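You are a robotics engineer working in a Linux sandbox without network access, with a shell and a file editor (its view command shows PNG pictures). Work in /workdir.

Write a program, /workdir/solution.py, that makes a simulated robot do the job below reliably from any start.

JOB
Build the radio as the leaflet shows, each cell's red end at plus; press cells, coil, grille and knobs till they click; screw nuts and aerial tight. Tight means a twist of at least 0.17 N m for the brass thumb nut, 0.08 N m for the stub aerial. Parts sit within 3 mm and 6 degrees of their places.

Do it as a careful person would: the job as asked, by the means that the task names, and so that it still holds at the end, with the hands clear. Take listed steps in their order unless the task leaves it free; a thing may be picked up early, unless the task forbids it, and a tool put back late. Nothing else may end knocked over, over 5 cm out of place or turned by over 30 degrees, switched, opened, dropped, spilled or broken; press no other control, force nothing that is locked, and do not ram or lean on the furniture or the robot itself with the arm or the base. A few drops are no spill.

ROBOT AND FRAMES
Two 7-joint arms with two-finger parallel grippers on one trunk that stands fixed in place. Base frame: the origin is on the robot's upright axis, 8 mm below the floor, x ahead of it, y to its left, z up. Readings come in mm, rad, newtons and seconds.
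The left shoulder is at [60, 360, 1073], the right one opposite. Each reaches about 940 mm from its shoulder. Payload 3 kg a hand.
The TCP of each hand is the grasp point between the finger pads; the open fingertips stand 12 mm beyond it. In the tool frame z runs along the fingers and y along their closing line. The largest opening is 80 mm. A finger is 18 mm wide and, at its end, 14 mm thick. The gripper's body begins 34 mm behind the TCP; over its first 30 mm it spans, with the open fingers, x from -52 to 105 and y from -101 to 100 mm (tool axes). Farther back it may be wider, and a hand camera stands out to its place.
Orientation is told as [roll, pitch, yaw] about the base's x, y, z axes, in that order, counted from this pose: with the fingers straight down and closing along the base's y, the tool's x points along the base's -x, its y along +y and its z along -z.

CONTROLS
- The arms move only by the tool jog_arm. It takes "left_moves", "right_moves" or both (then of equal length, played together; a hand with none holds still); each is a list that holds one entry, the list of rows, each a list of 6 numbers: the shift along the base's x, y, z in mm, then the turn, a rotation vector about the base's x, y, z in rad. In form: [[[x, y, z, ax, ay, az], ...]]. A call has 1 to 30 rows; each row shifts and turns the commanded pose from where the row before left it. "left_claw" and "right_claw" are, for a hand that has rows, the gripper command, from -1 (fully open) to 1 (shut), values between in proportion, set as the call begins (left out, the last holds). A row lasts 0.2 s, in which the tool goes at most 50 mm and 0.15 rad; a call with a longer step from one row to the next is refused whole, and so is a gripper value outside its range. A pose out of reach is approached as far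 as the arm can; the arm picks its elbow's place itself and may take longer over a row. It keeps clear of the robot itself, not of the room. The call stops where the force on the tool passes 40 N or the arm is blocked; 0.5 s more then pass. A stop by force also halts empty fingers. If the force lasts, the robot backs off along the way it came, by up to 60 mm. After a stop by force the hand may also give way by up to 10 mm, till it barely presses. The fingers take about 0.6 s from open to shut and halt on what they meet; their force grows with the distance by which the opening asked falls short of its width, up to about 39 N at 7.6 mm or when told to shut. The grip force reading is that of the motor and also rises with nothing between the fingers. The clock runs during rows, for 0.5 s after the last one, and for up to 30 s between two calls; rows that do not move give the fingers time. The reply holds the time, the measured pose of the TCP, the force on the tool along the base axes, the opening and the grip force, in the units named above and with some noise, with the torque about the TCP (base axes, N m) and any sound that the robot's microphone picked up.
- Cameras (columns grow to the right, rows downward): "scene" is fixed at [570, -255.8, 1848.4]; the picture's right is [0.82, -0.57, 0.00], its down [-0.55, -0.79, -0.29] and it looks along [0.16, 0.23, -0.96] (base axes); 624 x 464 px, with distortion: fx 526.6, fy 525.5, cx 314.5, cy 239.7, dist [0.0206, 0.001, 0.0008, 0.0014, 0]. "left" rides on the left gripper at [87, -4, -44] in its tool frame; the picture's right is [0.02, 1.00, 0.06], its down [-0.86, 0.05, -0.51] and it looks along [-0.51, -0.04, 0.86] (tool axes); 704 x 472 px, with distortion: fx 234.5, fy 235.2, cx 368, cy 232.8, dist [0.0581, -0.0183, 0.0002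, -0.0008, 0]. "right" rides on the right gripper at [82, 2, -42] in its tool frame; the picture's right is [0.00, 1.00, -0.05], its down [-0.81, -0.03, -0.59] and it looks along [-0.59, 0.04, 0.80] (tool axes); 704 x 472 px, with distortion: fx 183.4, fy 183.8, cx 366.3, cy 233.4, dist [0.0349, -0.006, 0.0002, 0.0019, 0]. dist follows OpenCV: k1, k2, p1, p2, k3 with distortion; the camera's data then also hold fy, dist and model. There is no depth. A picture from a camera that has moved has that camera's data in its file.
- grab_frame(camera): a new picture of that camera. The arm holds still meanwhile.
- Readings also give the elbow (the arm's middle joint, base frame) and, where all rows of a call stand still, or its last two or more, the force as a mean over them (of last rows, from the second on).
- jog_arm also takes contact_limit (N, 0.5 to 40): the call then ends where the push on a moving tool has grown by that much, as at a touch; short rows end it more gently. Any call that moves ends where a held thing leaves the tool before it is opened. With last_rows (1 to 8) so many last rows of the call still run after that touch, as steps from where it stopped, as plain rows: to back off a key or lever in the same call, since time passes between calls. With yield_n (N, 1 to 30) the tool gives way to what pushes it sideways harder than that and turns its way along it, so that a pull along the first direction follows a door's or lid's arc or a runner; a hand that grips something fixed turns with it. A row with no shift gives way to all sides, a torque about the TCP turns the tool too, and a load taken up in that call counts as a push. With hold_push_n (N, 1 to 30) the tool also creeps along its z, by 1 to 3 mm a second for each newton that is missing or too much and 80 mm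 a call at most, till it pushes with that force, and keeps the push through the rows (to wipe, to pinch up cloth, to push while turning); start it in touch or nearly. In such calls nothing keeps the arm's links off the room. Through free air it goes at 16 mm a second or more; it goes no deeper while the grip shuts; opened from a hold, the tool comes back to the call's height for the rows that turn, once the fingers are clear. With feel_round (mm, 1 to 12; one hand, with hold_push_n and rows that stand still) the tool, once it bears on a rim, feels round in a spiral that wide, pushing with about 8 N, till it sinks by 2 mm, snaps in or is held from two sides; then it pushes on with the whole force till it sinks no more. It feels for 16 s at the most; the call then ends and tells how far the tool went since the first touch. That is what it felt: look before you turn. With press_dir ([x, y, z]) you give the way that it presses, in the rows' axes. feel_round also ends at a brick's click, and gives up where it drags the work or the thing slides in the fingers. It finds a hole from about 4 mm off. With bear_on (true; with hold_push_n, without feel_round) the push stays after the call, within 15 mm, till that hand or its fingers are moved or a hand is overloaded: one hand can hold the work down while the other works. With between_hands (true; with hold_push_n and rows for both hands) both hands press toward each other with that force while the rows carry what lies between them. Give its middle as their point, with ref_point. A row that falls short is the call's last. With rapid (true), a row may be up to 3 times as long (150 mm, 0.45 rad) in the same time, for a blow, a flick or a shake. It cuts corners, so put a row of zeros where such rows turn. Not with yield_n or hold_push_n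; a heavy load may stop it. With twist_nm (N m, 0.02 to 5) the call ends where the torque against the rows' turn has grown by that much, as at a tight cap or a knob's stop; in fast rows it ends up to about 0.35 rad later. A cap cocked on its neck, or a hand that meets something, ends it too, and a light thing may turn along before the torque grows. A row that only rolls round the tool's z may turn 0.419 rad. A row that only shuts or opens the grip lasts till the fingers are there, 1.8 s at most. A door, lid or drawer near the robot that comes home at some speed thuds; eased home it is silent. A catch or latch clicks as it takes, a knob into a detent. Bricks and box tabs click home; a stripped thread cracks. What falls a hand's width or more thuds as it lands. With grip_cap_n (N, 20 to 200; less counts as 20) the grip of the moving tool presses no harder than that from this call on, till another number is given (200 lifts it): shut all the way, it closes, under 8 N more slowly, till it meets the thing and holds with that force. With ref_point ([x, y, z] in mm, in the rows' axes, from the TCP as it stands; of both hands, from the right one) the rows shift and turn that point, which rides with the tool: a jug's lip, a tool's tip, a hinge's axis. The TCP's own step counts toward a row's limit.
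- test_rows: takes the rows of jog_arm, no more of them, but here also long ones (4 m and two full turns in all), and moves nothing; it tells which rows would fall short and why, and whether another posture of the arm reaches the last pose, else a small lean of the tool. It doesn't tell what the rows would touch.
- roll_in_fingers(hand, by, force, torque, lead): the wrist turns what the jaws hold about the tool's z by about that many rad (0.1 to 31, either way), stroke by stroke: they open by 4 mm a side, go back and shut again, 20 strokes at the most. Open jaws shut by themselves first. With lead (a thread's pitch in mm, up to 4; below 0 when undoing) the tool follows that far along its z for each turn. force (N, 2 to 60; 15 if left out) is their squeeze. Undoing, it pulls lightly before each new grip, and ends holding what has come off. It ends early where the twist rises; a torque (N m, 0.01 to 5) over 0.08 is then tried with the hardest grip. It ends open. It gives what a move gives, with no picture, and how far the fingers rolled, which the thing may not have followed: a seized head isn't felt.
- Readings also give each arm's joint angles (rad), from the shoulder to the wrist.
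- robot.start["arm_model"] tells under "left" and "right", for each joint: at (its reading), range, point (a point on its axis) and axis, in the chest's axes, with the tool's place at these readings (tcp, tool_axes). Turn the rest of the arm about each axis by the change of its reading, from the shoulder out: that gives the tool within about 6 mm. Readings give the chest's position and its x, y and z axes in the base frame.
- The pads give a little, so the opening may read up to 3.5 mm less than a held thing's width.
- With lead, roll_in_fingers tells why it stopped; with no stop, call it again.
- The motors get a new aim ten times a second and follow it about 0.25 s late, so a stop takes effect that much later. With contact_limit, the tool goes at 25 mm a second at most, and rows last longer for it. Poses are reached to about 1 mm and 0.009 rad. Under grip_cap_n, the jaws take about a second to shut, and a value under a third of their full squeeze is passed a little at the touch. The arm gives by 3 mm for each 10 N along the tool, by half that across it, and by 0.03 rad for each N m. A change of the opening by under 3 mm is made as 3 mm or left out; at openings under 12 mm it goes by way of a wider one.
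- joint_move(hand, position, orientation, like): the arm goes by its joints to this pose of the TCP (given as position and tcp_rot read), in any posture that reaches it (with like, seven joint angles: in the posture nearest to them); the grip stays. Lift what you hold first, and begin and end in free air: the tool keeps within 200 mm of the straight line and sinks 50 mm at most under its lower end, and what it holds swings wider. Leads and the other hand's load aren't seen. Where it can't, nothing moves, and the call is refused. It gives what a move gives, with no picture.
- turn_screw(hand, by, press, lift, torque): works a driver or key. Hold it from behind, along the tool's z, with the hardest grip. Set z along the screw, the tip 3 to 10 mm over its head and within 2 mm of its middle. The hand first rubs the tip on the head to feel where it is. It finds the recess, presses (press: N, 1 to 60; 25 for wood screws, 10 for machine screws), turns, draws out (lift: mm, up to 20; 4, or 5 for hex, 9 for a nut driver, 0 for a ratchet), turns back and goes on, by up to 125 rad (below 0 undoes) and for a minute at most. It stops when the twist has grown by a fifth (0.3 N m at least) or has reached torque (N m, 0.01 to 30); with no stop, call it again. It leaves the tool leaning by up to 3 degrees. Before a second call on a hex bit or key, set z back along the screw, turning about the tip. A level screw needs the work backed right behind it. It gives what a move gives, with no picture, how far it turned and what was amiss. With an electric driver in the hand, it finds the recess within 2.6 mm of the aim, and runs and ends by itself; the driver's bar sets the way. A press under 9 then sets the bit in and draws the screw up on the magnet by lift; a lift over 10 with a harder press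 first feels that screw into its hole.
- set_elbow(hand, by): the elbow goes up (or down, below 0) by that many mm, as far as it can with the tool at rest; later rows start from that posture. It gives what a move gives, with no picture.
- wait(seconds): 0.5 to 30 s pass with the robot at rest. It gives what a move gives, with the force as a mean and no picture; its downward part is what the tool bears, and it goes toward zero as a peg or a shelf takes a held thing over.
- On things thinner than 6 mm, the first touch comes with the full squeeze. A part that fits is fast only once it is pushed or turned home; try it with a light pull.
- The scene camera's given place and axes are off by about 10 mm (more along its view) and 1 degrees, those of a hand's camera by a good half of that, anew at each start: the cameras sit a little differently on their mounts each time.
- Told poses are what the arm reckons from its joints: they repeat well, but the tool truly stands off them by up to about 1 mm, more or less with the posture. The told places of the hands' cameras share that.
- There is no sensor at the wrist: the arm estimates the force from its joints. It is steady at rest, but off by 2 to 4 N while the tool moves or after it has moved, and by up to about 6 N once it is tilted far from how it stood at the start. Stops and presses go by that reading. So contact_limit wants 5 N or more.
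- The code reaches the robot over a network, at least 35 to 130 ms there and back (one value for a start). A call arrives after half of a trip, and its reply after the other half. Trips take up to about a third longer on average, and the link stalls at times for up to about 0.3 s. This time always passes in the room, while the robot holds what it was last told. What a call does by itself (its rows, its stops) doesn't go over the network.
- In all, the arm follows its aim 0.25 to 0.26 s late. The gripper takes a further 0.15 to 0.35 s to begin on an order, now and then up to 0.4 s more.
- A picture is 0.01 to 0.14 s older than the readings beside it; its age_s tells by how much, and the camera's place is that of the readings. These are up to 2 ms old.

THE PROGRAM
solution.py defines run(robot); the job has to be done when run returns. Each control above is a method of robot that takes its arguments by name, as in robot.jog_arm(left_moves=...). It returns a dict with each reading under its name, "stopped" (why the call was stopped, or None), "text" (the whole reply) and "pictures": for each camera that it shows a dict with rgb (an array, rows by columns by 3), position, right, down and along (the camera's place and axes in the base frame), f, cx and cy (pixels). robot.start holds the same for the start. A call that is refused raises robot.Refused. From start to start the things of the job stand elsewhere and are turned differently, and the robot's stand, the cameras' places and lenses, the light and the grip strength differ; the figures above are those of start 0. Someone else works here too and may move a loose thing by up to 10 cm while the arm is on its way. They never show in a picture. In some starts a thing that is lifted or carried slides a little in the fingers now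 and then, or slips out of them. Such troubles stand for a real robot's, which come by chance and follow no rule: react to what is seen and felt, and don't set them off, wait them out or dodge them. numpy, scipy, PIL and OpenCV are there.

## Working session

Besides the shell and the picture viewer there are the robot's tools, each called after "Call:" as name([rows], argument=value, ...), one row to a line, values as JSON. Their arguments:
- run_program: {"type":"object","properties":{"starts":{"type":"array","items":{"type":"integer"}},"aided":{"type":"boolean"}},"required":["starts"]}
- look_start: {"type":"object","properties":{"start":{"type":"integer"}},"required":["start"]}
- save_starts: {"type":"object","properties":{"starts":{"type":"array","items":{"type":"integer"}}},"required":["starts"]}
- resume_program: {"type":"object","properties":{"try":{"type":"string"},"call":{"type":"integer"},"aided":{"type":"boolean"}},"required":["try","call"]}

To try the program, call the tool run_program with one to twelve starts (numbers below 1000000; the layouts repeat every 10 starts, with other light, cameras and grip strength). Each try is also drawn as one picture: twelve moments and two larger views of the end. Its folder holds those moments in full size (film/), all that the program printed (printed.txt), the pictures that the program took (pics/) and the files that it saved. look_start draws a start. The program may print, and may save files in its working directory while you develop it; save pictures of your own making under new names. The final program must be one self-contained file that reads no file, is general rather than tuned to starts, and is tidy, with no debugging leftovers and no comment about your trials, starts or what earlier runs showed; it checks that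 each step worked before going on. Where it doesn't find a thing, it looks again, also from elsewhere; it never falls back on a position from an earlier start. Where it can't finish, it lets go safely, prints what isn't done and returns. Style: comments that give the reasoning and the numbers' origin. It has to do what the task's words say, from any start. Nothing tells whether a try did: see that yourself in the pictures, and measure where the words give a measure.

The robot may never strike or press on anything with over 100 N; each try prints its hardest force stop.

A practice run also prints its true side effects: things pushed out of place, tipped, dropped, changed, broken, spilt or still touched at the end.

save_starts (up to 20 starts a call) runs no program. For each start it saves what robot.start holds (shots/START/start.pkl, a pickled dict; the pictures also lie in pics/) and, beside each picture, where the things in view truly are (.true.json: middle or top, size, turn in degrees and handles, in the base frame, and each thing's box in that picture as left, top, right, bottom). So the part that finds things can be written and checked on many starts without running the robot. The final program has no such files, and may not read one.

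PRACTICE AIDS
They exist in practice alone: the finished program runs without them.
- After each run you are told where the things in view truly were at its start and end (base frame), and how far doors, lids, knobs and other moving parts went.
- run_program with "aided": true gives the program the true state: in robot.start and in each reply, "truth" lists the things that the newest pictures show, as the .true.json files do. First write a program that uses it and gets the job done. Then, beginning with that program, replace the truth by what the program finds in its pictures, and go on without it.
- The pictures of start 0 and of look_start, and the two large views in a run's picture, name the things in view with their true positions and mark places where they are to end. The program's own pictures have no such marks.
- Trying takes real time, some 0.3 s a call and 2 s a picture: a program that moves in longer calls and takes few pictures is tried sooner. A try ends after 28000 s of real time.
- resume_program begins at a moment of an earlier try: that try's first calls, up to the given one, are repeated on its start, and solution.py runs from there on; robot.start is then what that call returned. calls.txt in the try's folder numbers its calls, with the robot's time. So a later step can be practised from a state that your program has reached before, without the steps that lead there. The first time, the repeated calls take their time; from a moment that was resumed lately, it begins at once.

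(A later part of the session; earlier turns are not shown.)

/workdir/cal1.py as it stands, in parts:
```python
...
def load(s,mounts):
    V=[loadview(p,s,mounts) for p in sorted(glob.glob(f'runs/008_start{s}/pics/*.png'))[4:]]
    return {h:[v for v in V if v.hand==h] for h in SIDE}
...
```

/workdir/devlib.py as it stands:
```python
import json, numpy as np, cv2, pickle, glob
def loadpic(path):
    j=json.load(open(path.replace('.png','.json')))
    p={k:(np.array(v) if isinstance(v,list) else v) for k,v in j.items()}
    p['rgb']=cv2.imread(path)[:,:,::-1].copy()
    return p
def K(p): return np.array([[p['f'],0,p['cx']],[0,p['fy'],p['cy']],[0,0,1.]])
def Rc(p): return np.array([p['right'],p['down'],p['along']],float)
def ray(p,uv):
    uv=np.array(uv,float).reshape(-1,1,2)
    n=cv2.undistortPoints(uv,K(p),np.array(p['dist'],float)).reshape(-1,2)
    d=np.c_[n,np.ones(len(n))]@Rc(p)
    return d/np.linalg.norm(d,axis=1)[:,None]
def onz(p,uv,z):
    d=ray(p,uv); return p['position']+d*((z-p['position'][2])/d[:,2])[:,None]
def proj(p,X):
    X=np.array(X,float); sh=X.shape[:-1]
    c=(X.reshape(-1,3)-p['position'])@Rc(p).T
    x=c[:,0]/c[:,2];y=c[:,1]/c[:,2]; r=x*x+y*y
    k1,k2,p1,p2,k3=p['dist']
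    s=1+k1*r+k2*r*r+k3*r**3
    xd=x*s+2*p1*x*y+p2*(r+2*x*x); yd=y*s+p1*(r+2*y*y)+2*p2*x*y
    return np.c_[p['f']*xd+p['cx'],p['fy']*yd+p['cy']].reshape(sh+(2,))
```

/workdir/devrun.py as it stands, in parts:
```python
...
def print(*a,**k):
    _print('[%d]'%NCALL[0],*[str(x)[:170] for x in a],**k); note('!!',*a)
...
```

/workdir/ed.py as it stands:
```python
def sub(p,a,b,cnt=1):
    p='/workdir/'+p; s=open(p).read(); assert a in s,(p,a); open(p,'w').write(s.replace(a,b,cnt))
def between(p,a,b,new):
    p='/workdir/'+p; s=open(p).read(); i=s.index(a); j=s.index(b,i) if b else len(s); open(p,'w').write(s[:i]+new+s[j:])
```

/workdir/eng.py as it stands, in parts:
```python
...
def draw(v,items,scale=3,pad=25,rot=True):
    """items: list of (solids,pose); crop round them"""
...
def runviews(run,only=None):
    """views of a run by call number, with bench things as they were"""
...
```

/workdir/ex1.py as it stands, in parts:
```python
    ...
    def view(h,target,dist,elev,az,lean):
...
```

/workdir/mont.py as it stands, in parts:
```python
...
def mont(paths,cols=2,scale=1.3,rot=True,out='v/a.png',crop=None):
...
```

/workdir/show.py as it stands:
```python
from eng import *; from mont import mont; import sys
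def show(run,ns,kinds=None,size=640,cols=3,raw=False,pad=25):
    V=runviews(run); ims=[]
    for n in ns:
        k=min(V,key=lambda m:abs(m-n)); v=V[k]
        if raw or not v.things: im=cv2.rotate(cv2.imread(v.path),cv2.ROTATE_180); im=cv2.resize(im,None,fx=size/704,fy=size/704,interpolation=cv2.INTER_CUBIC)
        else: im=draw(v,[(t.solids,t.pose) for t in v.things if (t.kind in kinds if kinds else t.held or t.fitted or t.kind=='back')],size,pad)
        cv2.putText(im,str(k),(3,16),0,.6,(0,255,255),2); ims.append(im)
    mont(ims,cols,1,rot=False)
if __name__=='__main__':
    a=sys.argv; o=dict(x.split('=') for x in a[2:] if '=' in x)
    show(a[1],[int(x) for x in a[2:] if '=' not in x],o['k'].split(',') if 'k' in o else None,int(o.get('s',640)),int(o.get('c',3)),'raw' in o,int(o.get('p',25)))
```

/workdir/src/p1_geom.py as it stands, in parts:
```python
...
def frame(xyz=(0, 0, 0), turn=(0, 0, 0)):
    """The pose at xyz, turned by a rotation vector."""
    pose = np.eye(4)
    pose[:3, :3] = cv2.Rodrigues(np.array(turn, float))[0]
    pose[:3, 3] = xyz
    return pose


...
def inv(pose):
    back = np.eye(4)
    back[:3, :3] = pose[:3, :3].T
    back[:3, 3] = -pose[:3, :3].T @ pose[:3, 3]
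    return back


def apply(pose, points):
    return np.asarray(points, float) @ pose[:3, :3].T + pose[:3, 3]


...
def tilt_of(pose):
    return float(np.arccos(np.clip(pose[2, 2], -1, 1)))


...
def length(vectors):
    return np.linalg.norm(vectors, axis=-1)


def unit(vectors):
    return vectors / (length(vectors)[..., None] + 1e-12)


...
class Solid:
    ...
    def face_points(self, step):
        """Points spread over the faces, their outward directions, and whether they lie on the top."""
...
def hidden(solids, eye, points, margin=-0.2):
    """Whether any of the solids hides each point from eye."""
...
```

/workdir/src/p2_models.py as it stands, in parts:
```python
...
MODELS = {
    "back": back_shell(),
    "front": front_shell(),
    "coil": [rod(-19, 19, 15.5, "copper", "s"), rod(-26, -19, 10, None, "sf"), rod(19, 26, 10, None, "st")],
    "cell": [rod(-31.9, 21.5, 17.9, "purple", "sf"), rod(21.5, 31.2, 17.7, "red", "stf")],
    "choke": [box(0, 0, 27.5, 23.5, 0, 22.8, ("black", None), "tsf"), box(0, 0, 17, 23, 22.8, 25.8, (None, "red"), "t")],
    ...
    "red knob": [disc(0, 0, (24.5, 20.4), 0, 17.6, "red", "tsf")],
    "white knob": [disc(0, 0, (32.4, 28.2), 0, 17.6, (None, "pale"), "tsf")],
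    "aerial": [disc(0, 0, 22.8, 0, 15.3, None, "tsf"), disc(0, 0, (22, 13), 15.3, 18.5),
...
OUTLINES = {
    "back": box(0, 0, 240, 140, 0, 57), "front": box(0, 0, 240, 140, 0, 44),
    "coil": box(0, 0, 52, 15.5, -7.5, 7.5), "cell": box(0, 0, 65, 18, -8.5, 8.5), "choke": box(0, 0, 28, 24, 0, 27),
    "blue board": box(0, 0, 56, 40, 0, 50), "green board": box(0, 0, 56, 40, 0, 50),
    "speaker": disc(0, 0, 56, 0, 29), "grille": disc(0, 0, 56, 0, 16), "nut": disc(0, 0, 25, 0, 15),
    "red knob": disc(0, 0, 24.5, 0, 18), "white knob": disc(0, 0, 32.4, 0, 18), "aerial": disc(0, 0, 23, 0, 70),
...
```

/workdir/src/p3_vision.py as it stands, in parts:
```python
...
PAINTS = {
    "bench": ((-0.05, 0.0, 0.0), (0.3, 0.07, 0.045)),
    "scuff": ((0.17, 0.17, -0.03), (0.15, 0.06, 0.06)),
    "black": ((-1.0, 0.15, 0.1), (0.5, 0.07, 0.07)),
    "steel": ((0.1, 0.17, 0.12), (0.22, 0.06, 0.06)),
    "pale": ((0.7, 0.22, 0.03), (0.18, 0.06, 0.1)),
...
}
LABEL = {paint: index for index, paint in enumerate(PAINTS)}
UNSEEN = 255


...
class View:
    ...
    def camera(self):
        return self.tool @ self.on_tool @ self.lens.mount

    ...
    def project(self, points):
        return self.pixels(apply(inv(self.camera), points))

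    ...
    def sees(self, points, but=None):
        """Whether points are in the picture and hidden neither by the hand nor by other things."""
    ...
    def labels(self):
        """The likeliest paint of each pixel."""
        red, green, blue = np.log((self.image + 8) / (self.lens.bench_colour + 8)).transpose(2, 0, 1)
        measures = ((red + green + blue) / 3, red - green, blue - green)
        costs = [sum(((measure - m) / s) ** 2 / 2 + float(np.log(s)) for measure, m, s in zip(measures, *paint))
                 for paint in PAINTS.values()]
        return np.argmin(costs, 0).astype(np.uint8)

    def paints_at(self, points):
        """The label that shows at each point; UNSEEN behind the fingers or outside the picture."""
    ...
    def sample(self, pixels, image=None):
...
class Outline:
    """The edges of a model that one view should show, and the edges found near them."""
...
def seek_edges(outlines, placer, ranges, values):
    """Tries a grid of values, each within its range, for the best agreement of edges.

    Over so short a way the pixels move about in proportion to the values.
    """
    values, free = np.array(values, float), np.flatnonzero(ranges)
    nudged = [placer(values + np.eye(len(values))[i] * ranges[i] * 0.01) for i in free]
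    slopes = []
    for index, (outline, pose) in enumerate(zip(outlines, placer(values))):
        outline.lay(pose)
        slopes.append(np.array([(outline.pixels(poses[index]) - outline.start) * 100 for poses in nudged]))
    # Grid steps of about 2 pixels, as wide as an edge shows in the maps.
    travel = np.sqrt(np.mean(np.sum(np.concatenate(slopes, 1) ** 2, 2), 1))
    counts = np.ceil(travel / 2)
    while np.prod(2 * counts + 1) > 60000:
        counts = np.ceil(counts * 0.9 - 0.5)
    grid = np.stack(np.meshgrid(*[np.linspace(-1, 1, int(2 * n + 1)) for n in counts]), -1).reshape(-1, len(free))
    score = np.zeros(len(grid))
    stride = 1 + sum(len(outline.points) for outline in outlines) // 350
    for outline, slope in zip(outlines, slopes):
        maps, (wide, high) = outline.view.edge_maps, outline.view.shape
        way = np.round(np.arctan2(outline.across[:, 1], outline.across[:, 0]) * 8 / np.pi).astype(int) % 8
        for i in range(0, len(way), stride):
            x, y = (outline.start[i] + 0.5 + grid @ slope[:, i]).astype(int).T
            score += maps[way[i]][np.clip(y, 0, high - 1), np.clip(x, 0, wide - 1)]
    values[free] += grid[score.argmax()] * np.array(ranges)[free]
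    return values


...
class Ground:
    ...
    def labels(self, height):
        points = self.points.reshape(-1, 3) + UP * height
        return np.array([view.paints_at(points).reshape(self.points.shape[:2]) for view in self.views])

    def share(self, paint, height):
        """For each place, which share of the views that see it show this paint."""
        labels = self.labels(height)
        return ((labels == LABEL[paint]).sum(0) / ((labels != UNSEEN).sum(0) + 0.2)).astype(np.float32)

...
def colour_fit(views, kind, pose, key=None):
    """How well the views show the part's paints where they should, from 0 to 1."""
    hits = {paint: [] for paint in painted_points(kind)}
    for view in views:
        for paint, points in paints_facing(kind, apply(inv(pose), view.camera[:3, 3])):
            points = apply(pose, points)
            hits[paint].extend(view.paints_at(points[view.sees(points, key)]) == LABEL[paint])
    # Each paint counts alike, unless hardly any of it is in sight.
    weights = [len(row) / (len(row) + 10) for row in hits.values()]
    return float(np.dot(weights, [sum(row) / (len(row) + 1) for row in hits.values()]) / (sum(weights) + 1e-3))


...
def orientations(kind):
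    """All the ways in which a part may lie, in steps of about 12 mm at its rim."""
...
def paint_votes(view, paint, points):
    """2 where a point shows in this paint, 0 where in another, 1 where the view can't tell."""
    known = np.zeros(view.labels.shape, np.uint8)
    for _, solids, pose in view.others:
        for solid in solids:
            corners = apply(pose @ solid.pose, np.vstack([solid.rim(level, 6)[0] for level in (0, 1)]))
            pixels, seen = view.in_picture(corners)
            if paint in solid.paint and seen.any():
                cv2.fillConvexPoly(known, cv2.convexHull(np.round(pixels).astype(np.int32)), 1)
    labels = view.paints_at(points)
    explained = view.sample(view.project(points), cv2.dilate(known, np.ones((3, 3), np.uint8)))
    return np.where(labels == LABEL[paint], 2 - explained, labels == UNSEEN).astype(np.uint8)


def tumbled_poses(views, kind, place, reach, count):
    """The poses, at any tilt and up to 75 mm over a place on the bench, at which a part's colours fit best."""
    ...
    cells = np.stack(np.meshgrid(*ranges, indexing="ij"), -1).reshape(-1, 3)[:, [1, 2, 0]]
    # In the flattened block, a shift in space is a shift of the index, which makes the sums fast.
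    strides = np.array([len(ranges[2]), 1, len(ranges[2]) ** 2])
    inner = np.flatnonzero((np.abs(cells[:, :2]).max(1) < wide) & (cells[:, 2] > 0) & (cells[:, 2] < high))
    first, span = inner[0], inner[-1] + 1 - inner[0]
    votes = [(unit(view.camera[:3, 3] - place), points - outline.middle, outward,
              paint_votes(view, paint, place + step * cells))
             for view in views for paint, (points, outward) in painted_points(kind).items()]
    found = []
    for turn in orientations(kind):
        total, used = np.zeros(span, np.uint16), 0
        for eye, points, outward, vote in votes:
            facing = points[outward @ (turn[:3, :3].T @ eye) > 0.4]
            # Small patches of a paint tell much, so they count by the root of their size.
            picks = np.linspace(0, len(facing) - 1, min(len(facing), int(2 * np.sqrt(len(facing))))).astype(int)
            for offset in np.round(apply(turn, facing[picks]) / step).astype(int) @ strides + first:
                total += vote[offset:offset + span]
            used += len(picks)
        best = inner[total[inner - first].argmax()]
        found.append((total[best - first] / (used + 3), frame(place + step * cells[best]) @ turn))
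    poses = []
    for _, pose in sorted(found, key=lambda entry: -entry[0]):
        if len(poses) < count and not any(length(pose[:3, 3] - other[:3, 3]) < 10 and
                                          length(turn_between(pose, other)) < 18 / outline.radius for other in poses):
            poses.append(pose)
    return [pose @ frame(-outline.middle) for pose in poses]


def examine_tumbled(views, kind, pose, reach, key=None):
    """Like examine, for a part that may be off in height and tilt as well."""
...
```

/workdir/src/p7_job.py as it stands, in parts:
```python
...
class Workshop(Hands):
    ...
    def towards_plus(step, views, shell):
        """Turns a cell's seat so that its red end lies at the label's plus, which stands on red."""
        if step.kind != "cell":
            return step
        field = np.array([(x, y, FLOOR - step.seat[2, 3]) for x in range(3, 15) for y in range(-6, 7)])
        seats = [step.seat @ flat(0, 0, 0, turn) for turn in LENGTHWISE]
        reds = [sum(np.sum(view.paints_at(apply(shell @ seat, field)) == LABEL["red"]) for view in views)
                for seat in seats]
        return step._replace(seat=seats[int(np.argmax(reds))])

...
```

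```bash
cd /workdir && python3 -c "
import pickle,json
d=pickle.load(open('shots/2/start.pkl','rb'))
m=d['arm_model']
for h in ('left','right'):
    print(h,{k:v for k,v in m[h].items() if k!='joints'} if isinstance(m[h],dict) else None)
    for j in m[h]['joints']: print('  ',j)
print([k for k in d])
"; head -c 1500 runs/021_start2/calls.txt; python3 show.py 021_start2 453 raw=1; cp v/a.png v/b1.png; python3 show.py 021_start4 351 354 raw=1 c=2; python3 -c "
import cv2,numpy as np
a=cv2.imread('/workdir/v/b1.png');b=cv2.imread('/workdir/v/a.png');cv2.imwrite('/workdir/v/a.png',np.hstack([a[:,:640],b]))"
```

```text
left {'at': [0.07871, -0.10769, 0.05777, 2.40402, 0.00733, 0.84526, 0.1302], 'range': [[-2.86234, 2.86234], [-1.72788, 1.72788], [-2.86234, 2.86234], [0.10472, 3.03687], [-2.86234, 2.86234], [-0.57596, 3.12414], [-3.64774, 2.07694]], 'point': [[60.0, 360.0, 0.0], [60.0, 360.0, 0.0], [26.2, 362.7, 314.2], [107.4, 351.5, 323.0], [446.4, 306.2, 129.9], [446.4, 306.2, 129.9], [533.6, 294.8, 22.8]], 'axis': [[0.0, 0.0, -1.0], [0.0787, 0.9969, 0.0], [0.1071, -0.0085, -0.9942], [0.1358, 0.9907, 0.0062], [-0.7416, 0.0975, 0.6637], [0.1309, 0.9914, 0.0007], [0.0001, -0.0007, 1.0]], 'slides': [False, False, False, False, False, False, False], 'tcp': [533.6, 294.9, -77.2], 'tool_axes': [[-1.0, 0.0011, 0.0001], [0.0011, 1.0, 0.0007], [-0.0001, 0.0007, -1.0]]}
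1 3.0 s jog_arm
2 4.0 s jog_arm
3 4.8 s jog_arm
4 4.9 s grab_frame
5 7.3 s jog_arm
6 8.1 s jog_arm
7 8.2 s grab_frame
8 11.2 s jog_arm
9 12.0 s jog_arm
10 12.1 s grab_frame
11 16.8 s jog_arm
12 19.4 s jog_arm
13 20.2 s jog_arm
14 20.2 s grab_frame
15 22.7 s jog_arm
16 23.5 s jog_arm
17 23.6 s grab_frame
18 26.6 s jog_arm
19 27.4 s jog_arm
20 27.5 s grab_frame
21 29.9 s jog_arm
22 30.7 s jog_arm
23 30.8 s grab_frame
24 35.2 s jog_arm
25 36.0 s jog_arm
26 36.1 s grab_frame
27 41.9 s jog_arm
28 42.7 s jog_arm
29 42.8 s grab_frame
30 47.0 s jog_arm
31 47.8 s jog_arm
32 47.9 s grab_frame
33 56.0 s jog_arm
34 60.1 s jog_arm
35 65.3 s jog_arm
36 66.1 s jog_arm
37 66.2 s grab_frame
38 70.6 s jog_arm
39 71.4 s jog_arm
40 71.5 s grab_frame
41 77.5 s jog_arm
42 78.3 s jog_arm
43 78.4 s grab_frame
44 82.5 s jog_arm
45 83.2 s jog_arm
46 83.3 s grab_frame
47 91.6 s jog_arm
48 92.4 s jog_arm
49 92.5 s grab_frame
50 93.7 s jog_arm
51 94.5 s jog_arm
52 94.5 s grab_frame
53 96.2 s jog_arm
54 102.8 s jog_arm
55 103.6 s jog_arm
56 103.7 s grab_frame
57 106.2 s jog_arm
58 107.0 s jog_arm
59 107.1 s grab_frame
60 110.2 s jog_arm
61 111.0 s jog_arm
62 111.1 s grab_frame
63 115.9 s jog_arm
64 118.5 s jog_arm
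65 119.3 s jog_arm
66 119.4 s grab_frame
67 121.9 s jog_arm
68 122.7 s jog_arm
69 122.8 s grab_frame
70 125.9 s jog_arm
71 126.7 s jog_arm
72 126.8 s grab_frame
73 133.5 s jog_arm
74 140.2 s jog_arm
75 142.8 s jog_arm
76 144.6 s jog_arm
77 145.4 s jog_arm
78 145.5 s grab_frame
79 146.8 s jog_armTraceback (most recent call last):
  File "<string>", line 7, in <module>
    for j in m[h]['joints']: print('  ',j)
             ~~~~^^^^^^^^^^
KeyError: 'joints'
```

View /workdir/v/a.png

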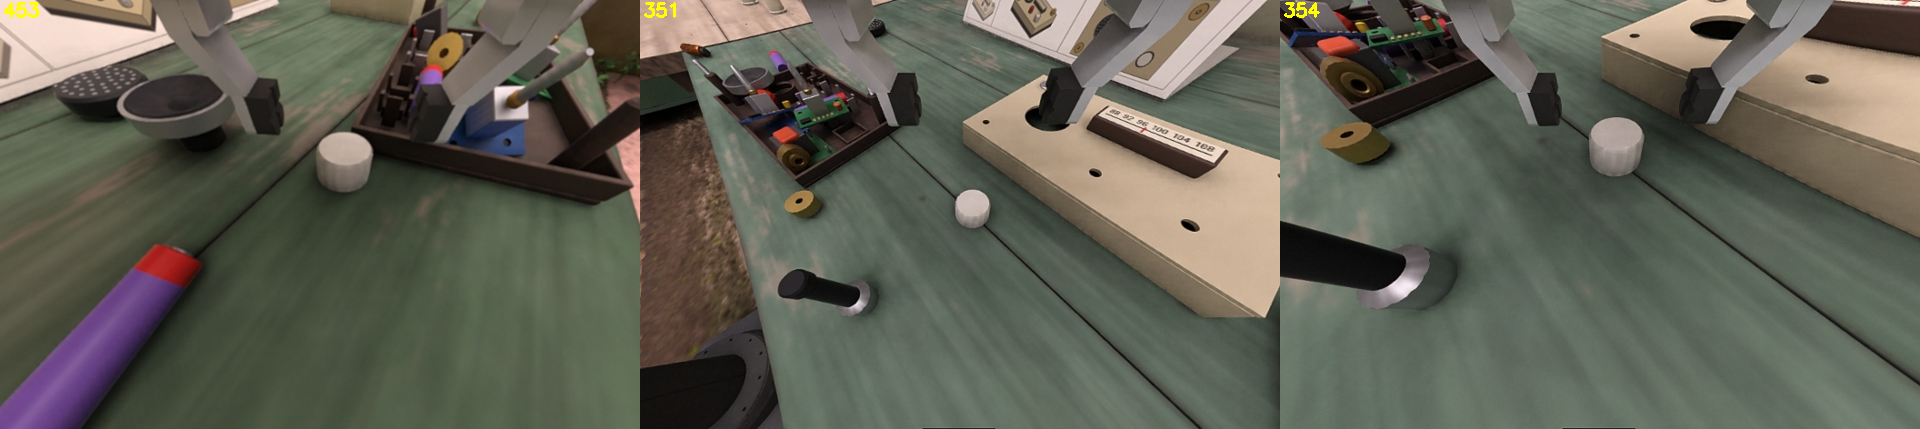

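```bash
cd /workdir
cat > tum1.py <<'E'
from eng import *; import pickle,sys,time; from mont import mont
ims=[]
for run in sys.argv[1].split(','):
    D=pickle.load(open(glob.glob(f'runs/{run}*/drops.pkl')[0],'rb'))
    for kind,place,ns,truth in D:
        if len(sys.argv)>2 and kind not in sys.argv[2].split(','): continue
        V=runviews(run,ns); views=[V[n] for n in ns]; t0=time.time()
        P=tumbled_poses(views,kind,place,90,6); t1=time.time()
        F=sorted([examine_tumbled(views,kind,p,5)+(i,) for i,p in enumerate(P)],key=lambda f:-f[1])
        pose,q=examine_tumbled(views,kind,F[0][0],2)
        print(run,kind,'mid',np.round(apply(pose,OUTLINES[kind].middle)),'tilt %.2f'%tilt_of(pose),'q %.2f'%q,[(round(f[1],2),f[2]) for f in F[:3]],'t %.1f %.1f'%(t1-t0,time.time()-t1))
        v=max(views,key=lambda v:len(Outline(v,MODELS[kind],pose).points))
        im=draw(v,[(MODELS[kind],pose)],260,30); cv2.putText(im,kind,(3,16),0,.5,(0,255,255),1); ims.append(im)
mont(ims,7,1,rot=False)
E
python3 tum1.py 021_start2,021_start4,021_start6
```

```text
Still running in the background as job /tmp/bash_jobs.1000/ff96801435d2 (pid 1386).
```

View /workdir/v/a.png

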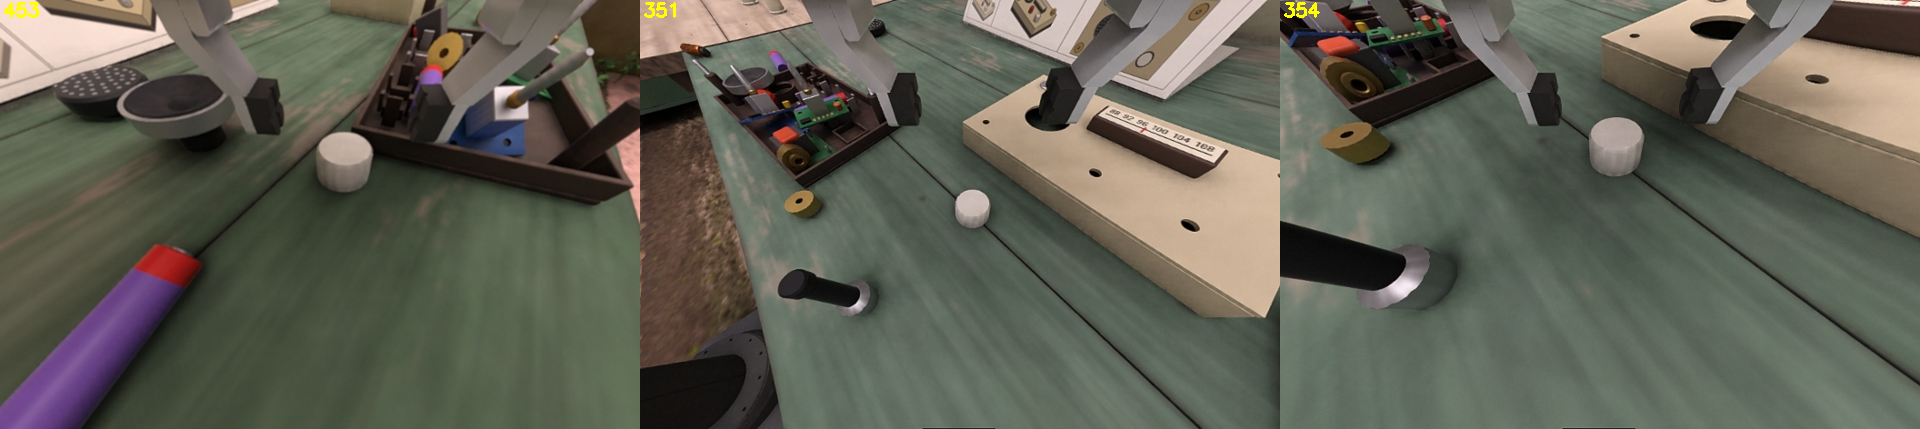

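```bash
cd /workdir && cat /tmp/bash_jobs.1000/ff96801435d2/stdout /tmp/bash_jobs.1000/ff96801435d2/stderr; top -bn1 | head -12; kill -- -$(cat /tmp/bash_jobs.1000/ff96801435d2/pid); timeout 200 python3 -u tum1.py 021_start4 cell,nut,choke,speaker
```

```text
top - 07:40:29 up 34 min,  0 users,  load average: 1.00, 0.89, 0.53
Tasks: 83 total, 2 running, 81 sleep, 0 d-sleep, 0 stopped, 0 zombie
%Cpu(s): 50.0 us,  2.4 sy,  0.0 ni, 47.6 id,  0.0 wa,  0.0 hi,  0.0 si,  0.0 st 
MiB Mem :   3984.7 total,   3644.3 free,    392.0 used,    144.9 buff/cache     
MiB Swap:      0.0 total,      0.0 free,      0.0 used.   3592.7 avail Mem 

  PID USER      PR  NI    VIRT    RES    SHR S  %CPU  %MEM     TIME+ COMMAND
 1390 agent     20   0  621196 169024  52304 R  99.2   4.1   9:43.70 python3.13
    1 root      10 -10   65320  13400  10036 S   0.0   0.3   0:06.71 process_a+
    2 root      20   0       0      0      0 S   0.0   0.0   0:00.00 kthreadd
    3 root      20   0       0      0      0 S   0.0   0.0   0:00.00 pool_work+
    4 root       0 -20       0      0      0 I   0.0   0.0   0:00.00 kworker/R+
021_start4 cell mid [695. -77. 746.] tilt 0.01 q 0.84 [(0.84, 0), (0.44, 2), (0.38, 1)] t 0.8 0.5
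```

```bash
cd /workdir && python3 - <<'E'
from ed import *
sub('src/p3_vision.py',"        counts = np.ceil(counts * 0.9 - 0.5)\n","        counts[np.argmin(travel / (counts - 0.99))] -= 1\n")
E
timeout 500 python3 -u tum1.py 021_start2,021_start4,021_start6
```

```text
021_start2 cell mid [669.  60. 750.] tilt 0.01 q 0.83 [(0.84, 0), (0.43, 2), (0.41, 4)] t 0.8 0.5
021_start2 choke mid [710. -59. 758.] tilt 2.01 q 0.61 [(0.61, 4), (0.34, 1), (0.32, 5)] t 2.4 1.1
021_start2 green board mid [643. -35. 741.] tilt 1.53 q 0.28 [(0.27, 5), (0.22, 2), (0.21, 1)] t 1.2 0.9
021_start2 blue board mid [631.  95. 738.] tilt 1.83 q 0.39 [(0.4, 4), (0.27, 3), (0.2, 1)] t 1.2 0.9
021_start2 nut mid [674.  19. 762.] tilt 2.17 q 0.54 [(0.54, 1), (0.45, 0), (0.28, 5)] t 0.5 0.5
021_start2 red knob mid [615. -77. 758.] tilt 0.36 q 0.74 [(0.73, 1), (0.51, 2), (0.46, 5)] t 0.5 0.6
021_start2 aerial mid [ 696. -158.  746.] tilt 1.68 q 0.77 [(0.77, 0), (0.24, 4), (0.24, 3)] t 0.4 0.6
021_start4 cell mid [695. -77. 746.] tilt 0.01 q 0.84 [(0.84, 0), (0.44, 2), (0.38, 1)] t 0.8 0.6
021_start4 choke mid [ 639. -144.  755.] tilt 0.01 q 0.74 [(0.74, 1), (0.74, 2), (0.32, 0)] t 2.5 1.2
021_start4 speaker mid [639.  22. 771.] tilt 2.76 q 0.42 [(0.39, 0), (0.37, 1), (0.37, 2)] t 0.4 0.6
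021_start4 green board mid [ 655. -115.  736.] tilt 1.41 q 0.25 [(0.29, 0), (0.19, 5), (0.17, 1)] t 1.2 1.2
021_start4 blue board mid [677. -44. 735.] tilt 1.28 q 0.27 [(0.28, 2), (0.21, 1), (0.17, 0)] t 1.2 1.1
021_start4 red knob mid [641. -18. 749.] tilt 1.56 q 0.55 [(0.56, 0), (0.5, 2), (0.41, 1)] t 0.5 0.5
021_start4 aerial mid [ 693. -188.  755.] tilt 1.62 q 0.78 [(0.77, 0), (0.47, 1), (0.39, 4)] t 0.4 0.5
021_start4 grille mid [582. -14. 749.] tilt 0.46 q 0.69 [(0.55, 4), (0.44, 5), (0.42, 0)] t 0.4 0.5
021_start6 coil mid [620. -19. 751.] tilt 0.01 q 0.81 [(0.81, 1), (0.81, 0), (0.8, 3)] t 0.5 0.7
021_start6 cell mid [707. -81. 756.] tilt 0.02 q 0.90 [(0.9, 0), (0.53, 1), (0.47, 2)] t 0.7 0.7
021_start6 choke mid [696. -17. 755.] tilt 2.65 q 0.29 [(0.31, 3), (0.31, 4), (0.24, 0)] t 2.4 1.2
021_start6 speaker mid [669.  72. 770.] tilt 2.44 q 0.39 [(0.39, 1), (0.33, 0), (0.31, 2)] t 0.4 0.8
021_start6 blue board mid [599.  55. 750.] tilt 1.65 q 0.32 [(0.33, 1), (0.29, 5), (0.26, 4)] t 1.2 1.2
021_start6 nut mid [612. -34. 753.] tilt 0.55 q 0.75 [(0.75, 4), (0.74, 1), (0.7, 2)] t 0.5 0.5
021_start6 red knob mid [664. -70. 751.] tilt 0.20 q 0.78 [(0.78, 5), (0.77, 0), (0.51, 4)] t 0.5 0.5
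021_start6 white knob mid [662. -29. 809.] tilt 1.09 q 0.02 [(0.19, 2), (0.17, 3), (0.07, 5)] t 0.5 1.2
021_start6 aerial mid [ 709. -113.  757.] tilt 1.40 q 0.62 [(0.64, 0), (0.33, 1), (0.26, 3)] t 0.3 0.5
021_start6 grille mid [597.  29. 765.] tilt 2.24 q 0.42 [(0.37, 3), (0.35, 2), (0.35, 1)] t 0.4 0.8
```

View /workdir/v/a.png

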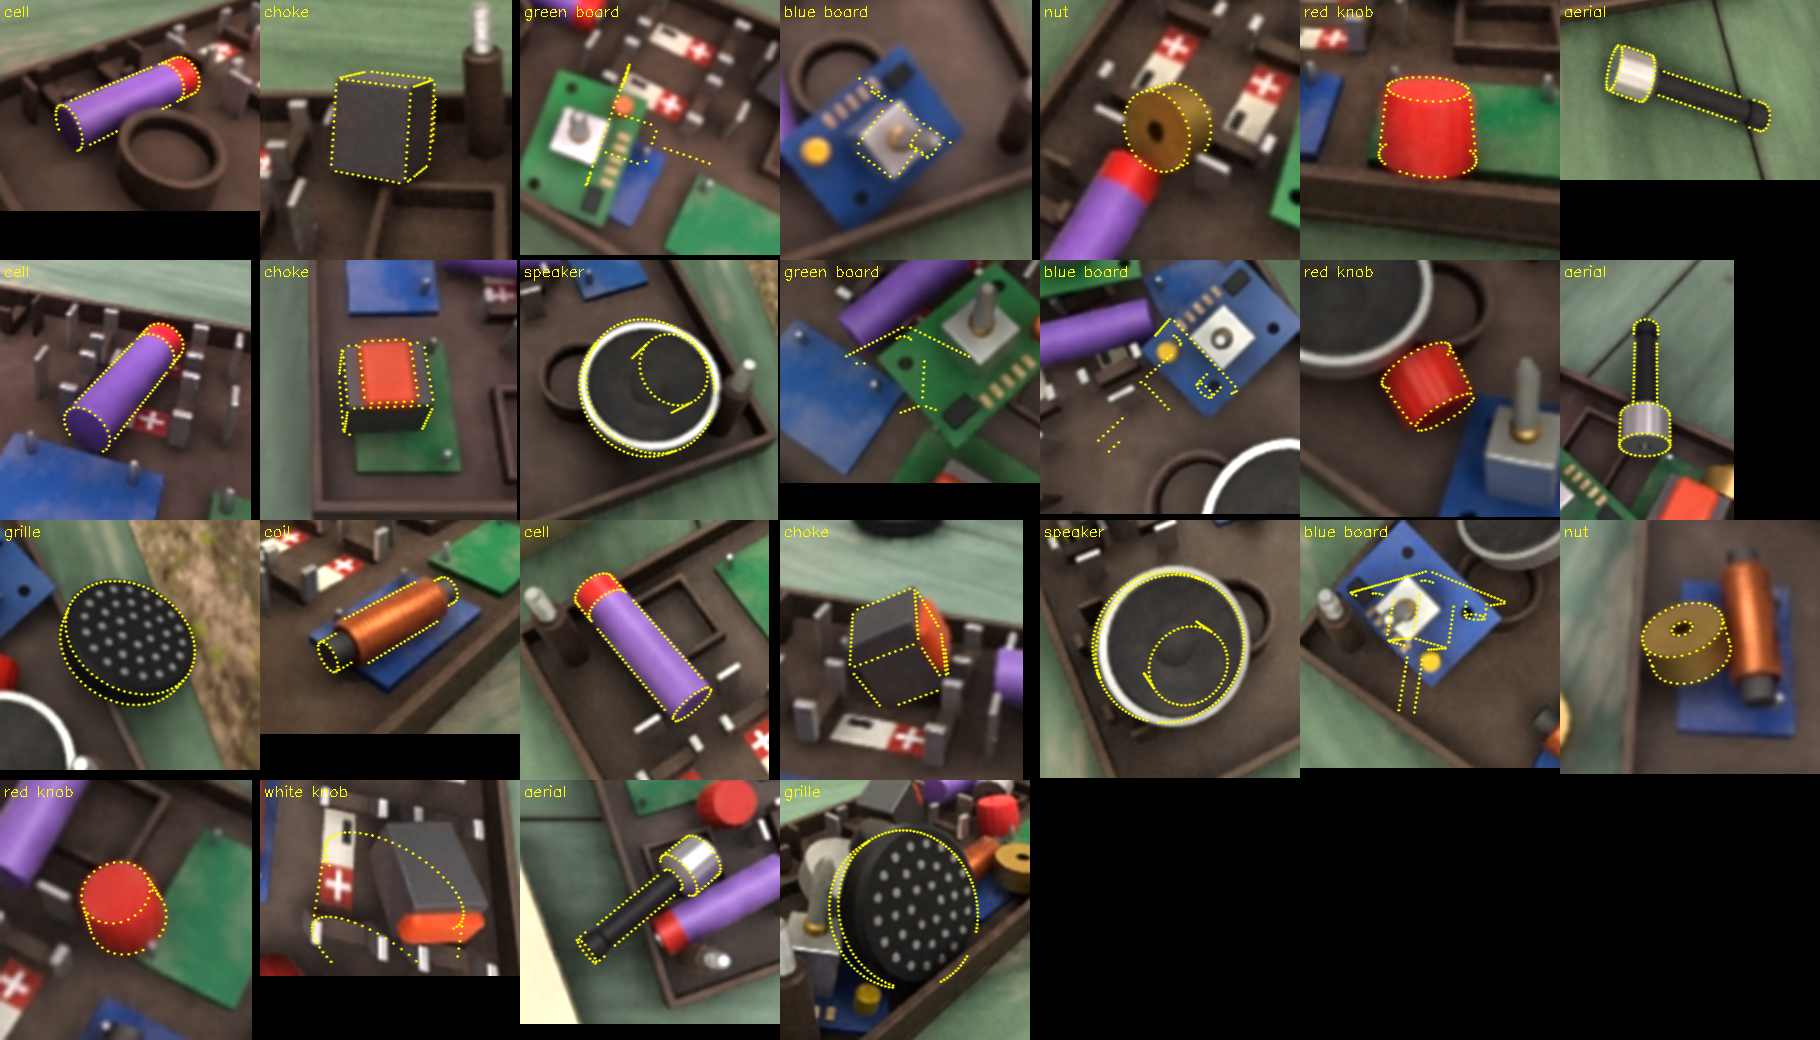

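```bash
cd /workdir && cat > t.py <<'E'
from eng import *
def meas(v,pts):
    c=np.log((v.sample(v.project(pts))+8)/(v.lens.bench_colour+8)); return np.c_[c.mean(1),c[:,0]-c[:,1],c[:,2]-c[:,1]]
for run in ('021_start2','021_start4','021_start6'):
    V=runviews(run,range(0,360)); out={}
    for n,v in V.items():
        for t in v.things:
            if t.kind in('front','white knob') and not t.held:
                s=t.solids[0]; p,o,top=s.face_points(3 if t.kind!='front' else 8); eye=apply(inv(t.pose),v.camera[:3,3])
                ok=(np.sum(unit(eye-p)*o,1)>.45)&v.sees(apply(t.pose,p),t)&~hidden(t.solids,eye,p)
                if t.kind!='front': ok&=~top|(length(p[:,:2])<10); ok&=top|(abs(p[:,2]-9)<5)
                for nm,w in(('top',top),('side',~top)):
                    if (ok&w).sum()>5 and length(eye)<400: out.setdefault((t.kind,nm,v.hand),[]).append(np.median(meas(v,apply(t.pose,p[ok&w])),0))
    for k,a in sorted(out.items()): a=np.array(a); print(run[-1],k,len(a),np.round(np.percentile(a,[5,50,95],axis=0).T,2).tolist())
E
python3 t.py
```

```text
2 ('front', 'side', 'left') 1 [[-0.05, -0.05, -0.05], [0.18, 0.18, 0.18], [-0.08, -0.08, -0.08]]
2 ('front', 'side', 'right') 4 [[-0.23, 0.19, 0.25], [0.21, 0.22, 0.22], [-0.09, -0.04, -0.01]]
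2 ('front', 'top', 'right') 11 [[0.67, 0.73, 0.8], [0.22, 0.22, 0.23], [0.0, 0.01, 0.02]]
2 ('white knob', 'side', 'left') 25 [[-0.08, 0.24, 0.4], [0.14, 0.15, 0.17], [0.07, 0.13, 0.13]]
2 ('white knob', 'side', 'right') 5 [[0.16, 0.3, 0.48], [0.17, 0.18, 0.19], [0.11, 0.15, 0.16]]
2 ('white knob', 'top', 'left') 35 [[0.83, 0.9, 0.94], [0.06, 0.1, 0.16], [0.14, 0.15, 0.2]]
2 ('white knob', 'top', 'right') 4 [[0.87, 0.91, 0.96], [0.16, 0.16, 0.17], [0.16, 0.16, 0.16]]
4 ('front', 'side', 'left') 2 [[-0.19, -0.17, -0.15], [0.2, 0.2, 0.2], [-0.11, -0.1, -0.08]]
4 ('front', 'side', 'right') 12 [[-0.28, -0.09, 0.06], [0.19, 0.19, 0.2], [-0.1, -0.08, -0.08]]
4 ('front', 'top', 'left') 2 [[0.5, 0.61, 0.73], [0.21, 0.21, 0.21], [-0.03, -0.03, -0.03]]
4 ('front', 'top', 'right') 9 [[0.4, 0.61, 0.69], [0.21, 0.21, 0.21], [-0.04, -0.03, -0.03]]
4 ('white knob', 'side', 'left') 8 [[0.02, 0.15, 0.28], [0.14, 0.14, 0.15], [0.04, 0.06, 0.06]]
4 ('white knob', 'side', 'right') 9 [[0.02, 0.19, 0.35], [0.14, 0.14, 0.14], [0.04, 0.06, 0.07]]
4 ('white knob', 'top', 'left') 3 [[0.67, 0.89, 0.91], [0.13, 0.13, 0.15], [0.09, 0.11, 0.11]]
4 ('white knob', 'top', 'right') 10 [[0.48, 0.68, 0.83], [0.13, 0.15, 0.16], [0.07, 0.08, 0.09]]
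6 ('front', 'side', 'left') 8 [[-0.55, -0.4, -0.34], [0.19, 0.2, 0.21], [-0.12, -0.12, -0.12]]
6 ('front', 'side', 'right') 17 [[-0.56, -0.1, 0.09], [0.17, 0.18, 0.18], [-0.12, -0.09, -0.08]]
6 ('front', 'top', 'left') 8 [[0.49, 0.57, 0.63], [0.2, 0.2, 0.2], [-0.05, -0.05, -0.04]]
6 ('front', 'top', 'right') 18 [[0.46, 0.52, 0.64], [0.18, 0.19, 0.19], [-0.05, -0.04, -0.04]]
6 ('white knob', 'side', 'left') 10 [[-0.4, -0.05, 0.22], [0.15, 0.16, 0.18], [0.0, 0.05, 0.08]]
6 ('white knob', 'side', 'right') 10 [[-0.26, 0.01, 0.34], [0.14, 0.14, 0.17], [0.0, 0.06, 0.07]]
6 ('white knob', 'top', 'left') 7 [[0.65, 0.76, 0.78], [0.13, 0.13, 0.16], [0.09, 0.12, 0.18]]
6 ('white knob', 'top', 'right') 13 [[0.57, 0.72, 0.78], [0.11, 0.14, 0.16], [0.08, 0.09, 0.13]]
```

```bash
cd /workdir && python3 - <<'E'
from ed import *
P='src/p3_vision.py'
sub(P,'''LABEL = {paint: index for index, paint in enumerate(PAINTS)}
UNSEEN = 255
''','''SHADES = {"whitish": ("pale", "steel", "scuff")}  # white, as it shows in light and in shade
UNSEEN = 255


def shows(labels, paint):
    return np.isin(labels, [list(PAINTS).index(shade) for shade in SHADES.get(paint, (paint,))])
''')
sub(P,'((labels == LABEL[paint]).sum(0)','(shows(labels, paint).sum(0)')
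sub(P,'hits[paint].extend(view.paints_at(points[view.sees(points, key)]) == LABEL[paint])','hits[paint].extend(shows(view.paints_at(points[view.sees(points, key)]), paint))')
sub(P,'np.where(labels == LABEL[paint], 2','np.where(shows(labels, paint), 2')
sub('src/p7_job.py','np.sum(view.paints_at(apply(shell @ seat, field)) == LABEL["red"])','shows(view.paints_at(apply(shell @ seat, field)), "red").sum()')
sub('src/p2_models.py','17.6, (None, "pale"), "tsf")','17.6, ("whitish", "pale"), "tsf")')
between(P,"    found = []\n    for turn in orientations","    poses = []\n    for _, pose in sorted(found",'''    found = []
    for turn in orientations(kind):
        total, used = np.zeros(span, np.int16), 0
        for eye, points, outward, vote in votes:
            # Points are picked evenly over what shows; small patches of a paint tell much, so they get more.
            shown = np.cumsum(np.maximum(outward @ (turn[:3, :3].T @ eye), 0))
            picks = np.searchsorted(shown, np.arange(0.5, shown[-1], np.sqrt(len(points)) / 6))
            for offset in np.round(apply(turn, points[picks]) / step).astype(int) @ strides + first:
                total += vote[offset:offset + span]
            used += len(picks)
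        best = inner[total[inner - first].argmax()]
        found.append((total[best - first] - used, frame(place + step * cells[best]) @ turn))
''')
sub(P,"labels == UNSEEN).astype(np.uint8)","labels == UNSEEN).astype(np.int16)")
E
sed -i 's/place,90,6)/place,90,14)/' tum1.py; timeout 500 python3 -u tum1.py 021_start2,021_start4,021_start6 "choke,speaker,green board,blue board,nut,white knob,grille"
```

```text
021_start2 choke mid [710. -59. 758.] tilt 2.01 q 0.61 [(0.61, 9), (0.6, 10), (0.55, 5)] t 2.2 2.2
021_start2 green board mid [612. -13. 774.] tilt 0.27 q 0.75 [(0.76, 3), (0.74, 4), (0.68, 8)] t 1.1 1.8
021_start2 blue board mid [621.  97. 772.] tilt 0.54 q 0.73 [(0.73, 0), (0.57, 2), (0.4, 9)] t 1.1 1.5
021_start2 nut mid [674.  19. 762.] tilt 2.16 q 0.52 [(0.53, 0), (0.45, 1), (0.3, 6)] t 0.4 0.5
021_start4 choke mid [ 639. -144.  755.] tilt 0.02 q 0.74 [(0.74, 1), (0.73, 0), (0.41, 6)] t 2.2 2.3
021_start4 speaker mid [641.  19. 753.] tilt 0.09 q 0.87 [(0.87, 1), (0.87, 6), (0.87, 5)] t 0.4 1.3
021_start4 green board mid [ 685. -115.  783.] tilt 0.00 q 0.78 [(0.78, 11), (0.37, 6), (0.32, 9)] t 1.1 2.2
021_start4 blue board mid [639. -47. 773.] tilt 0.38 q 0.76 [(0.76, 2), (0.76, 8), (0.59, 13)] t 1.1 2.2
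021_start4 grille mid [581. -14. 753.] tilt 2.68 q 0.81 [(0.81, 3), (0.73, 7), (0.72, 11)] t 0.4 0.7
021_start6 choke mid [708.  -1. 737.] tilt 2.50 q 0.21 [(0.24, 5), (0.24, 2), (0.21, 4)] t 2.2 2.1
021_start6 speaker mid [673.  64. 762.] tilt 0.54 q 0.89 [(0.89, 0), (0.88, 1), (0.46, 4)] t 0.4 2.3
021_start6 blue board mid [603.  64. 776.] tilt 0.48 q 0.82 [(0.82, 1), (0.69, 13), (0.63, 3)] t 1.2 2.5
021_start6 nut mid [612. -34. 753.] tilt 0.55 q 0.74 [(0.74, 4), (0.73, 5), (0.71, 6)] t 0.4 0.5
021_start6 white knob mid [598.  64. 767.] tilt 1.95 q 0.19 [(0.16, 10), (0.16, 6), (0.15, 4)] t 0.9 2.3
021_start6 grille mid [603.  28. 762.] tilt 1.11 q 0.40 [(0.38, 2), (0.34, 3), (0.31, 4)] t 0.4 1.4
```

View /workdir/v/a.png

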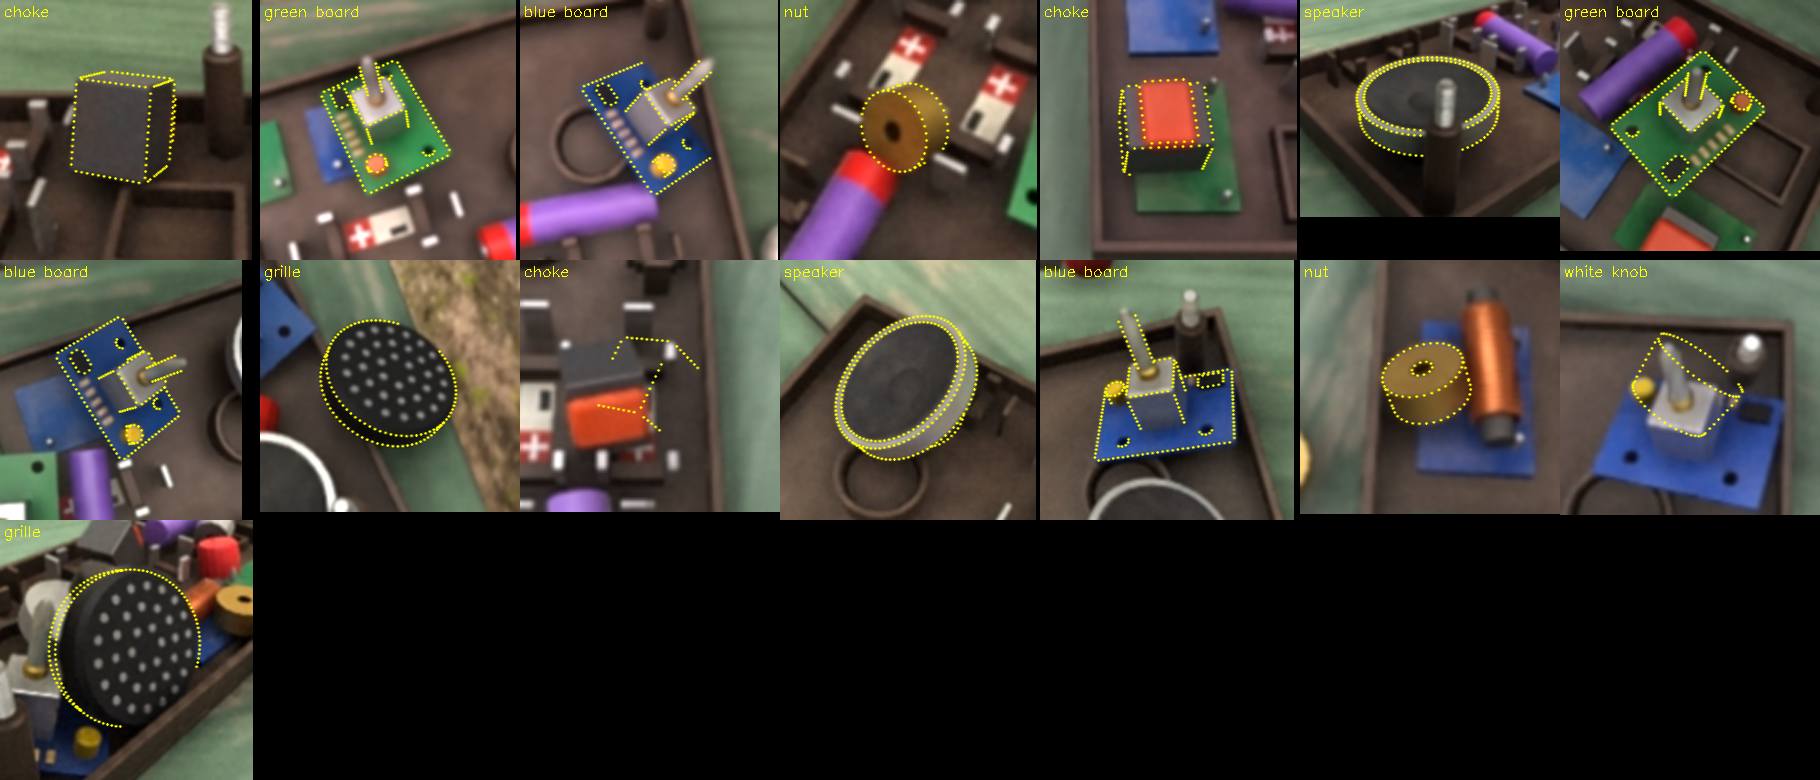

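```bash
cd /workdir && cat > t.py <<'E'
from eng import *; import pickle; from mont import mont
COL=np.array([(80,120,80),(150,150,190),(0,0,0),(160,160,160),(255,255,255),(30,60,110),(255,80,0),(0,200,0),(0,200,220),(0,110,255),(0,0,255),(255,0,180)],np.uint8)
D=pickle.load(open('runs/021_start6/drops.pkl','rb')); ims=[];l=[]
kind,place,ns,truth=[d for d in D if d[0]=='choke'][0]
V=runviews('021_start6',ns)
for n in ns:
    v=V[n]; c=v.project(np.array([[696,-17,755.]]))[0].astype(int); s=np.s_[max(c[1]-60,0):c[1]+60,max(c[0]-60,0):c[0]+60]
    ims.append(cv2.resize(v.image[s][...,::-1].astype(np.uint8),(300,300))); l.append(cv2.resize(COL[v.labels[s]],(300,300),interpolation=0))
mont(ims+l,4,1,rot=False)
E
python3 t.py
```

```text
(no output)
```

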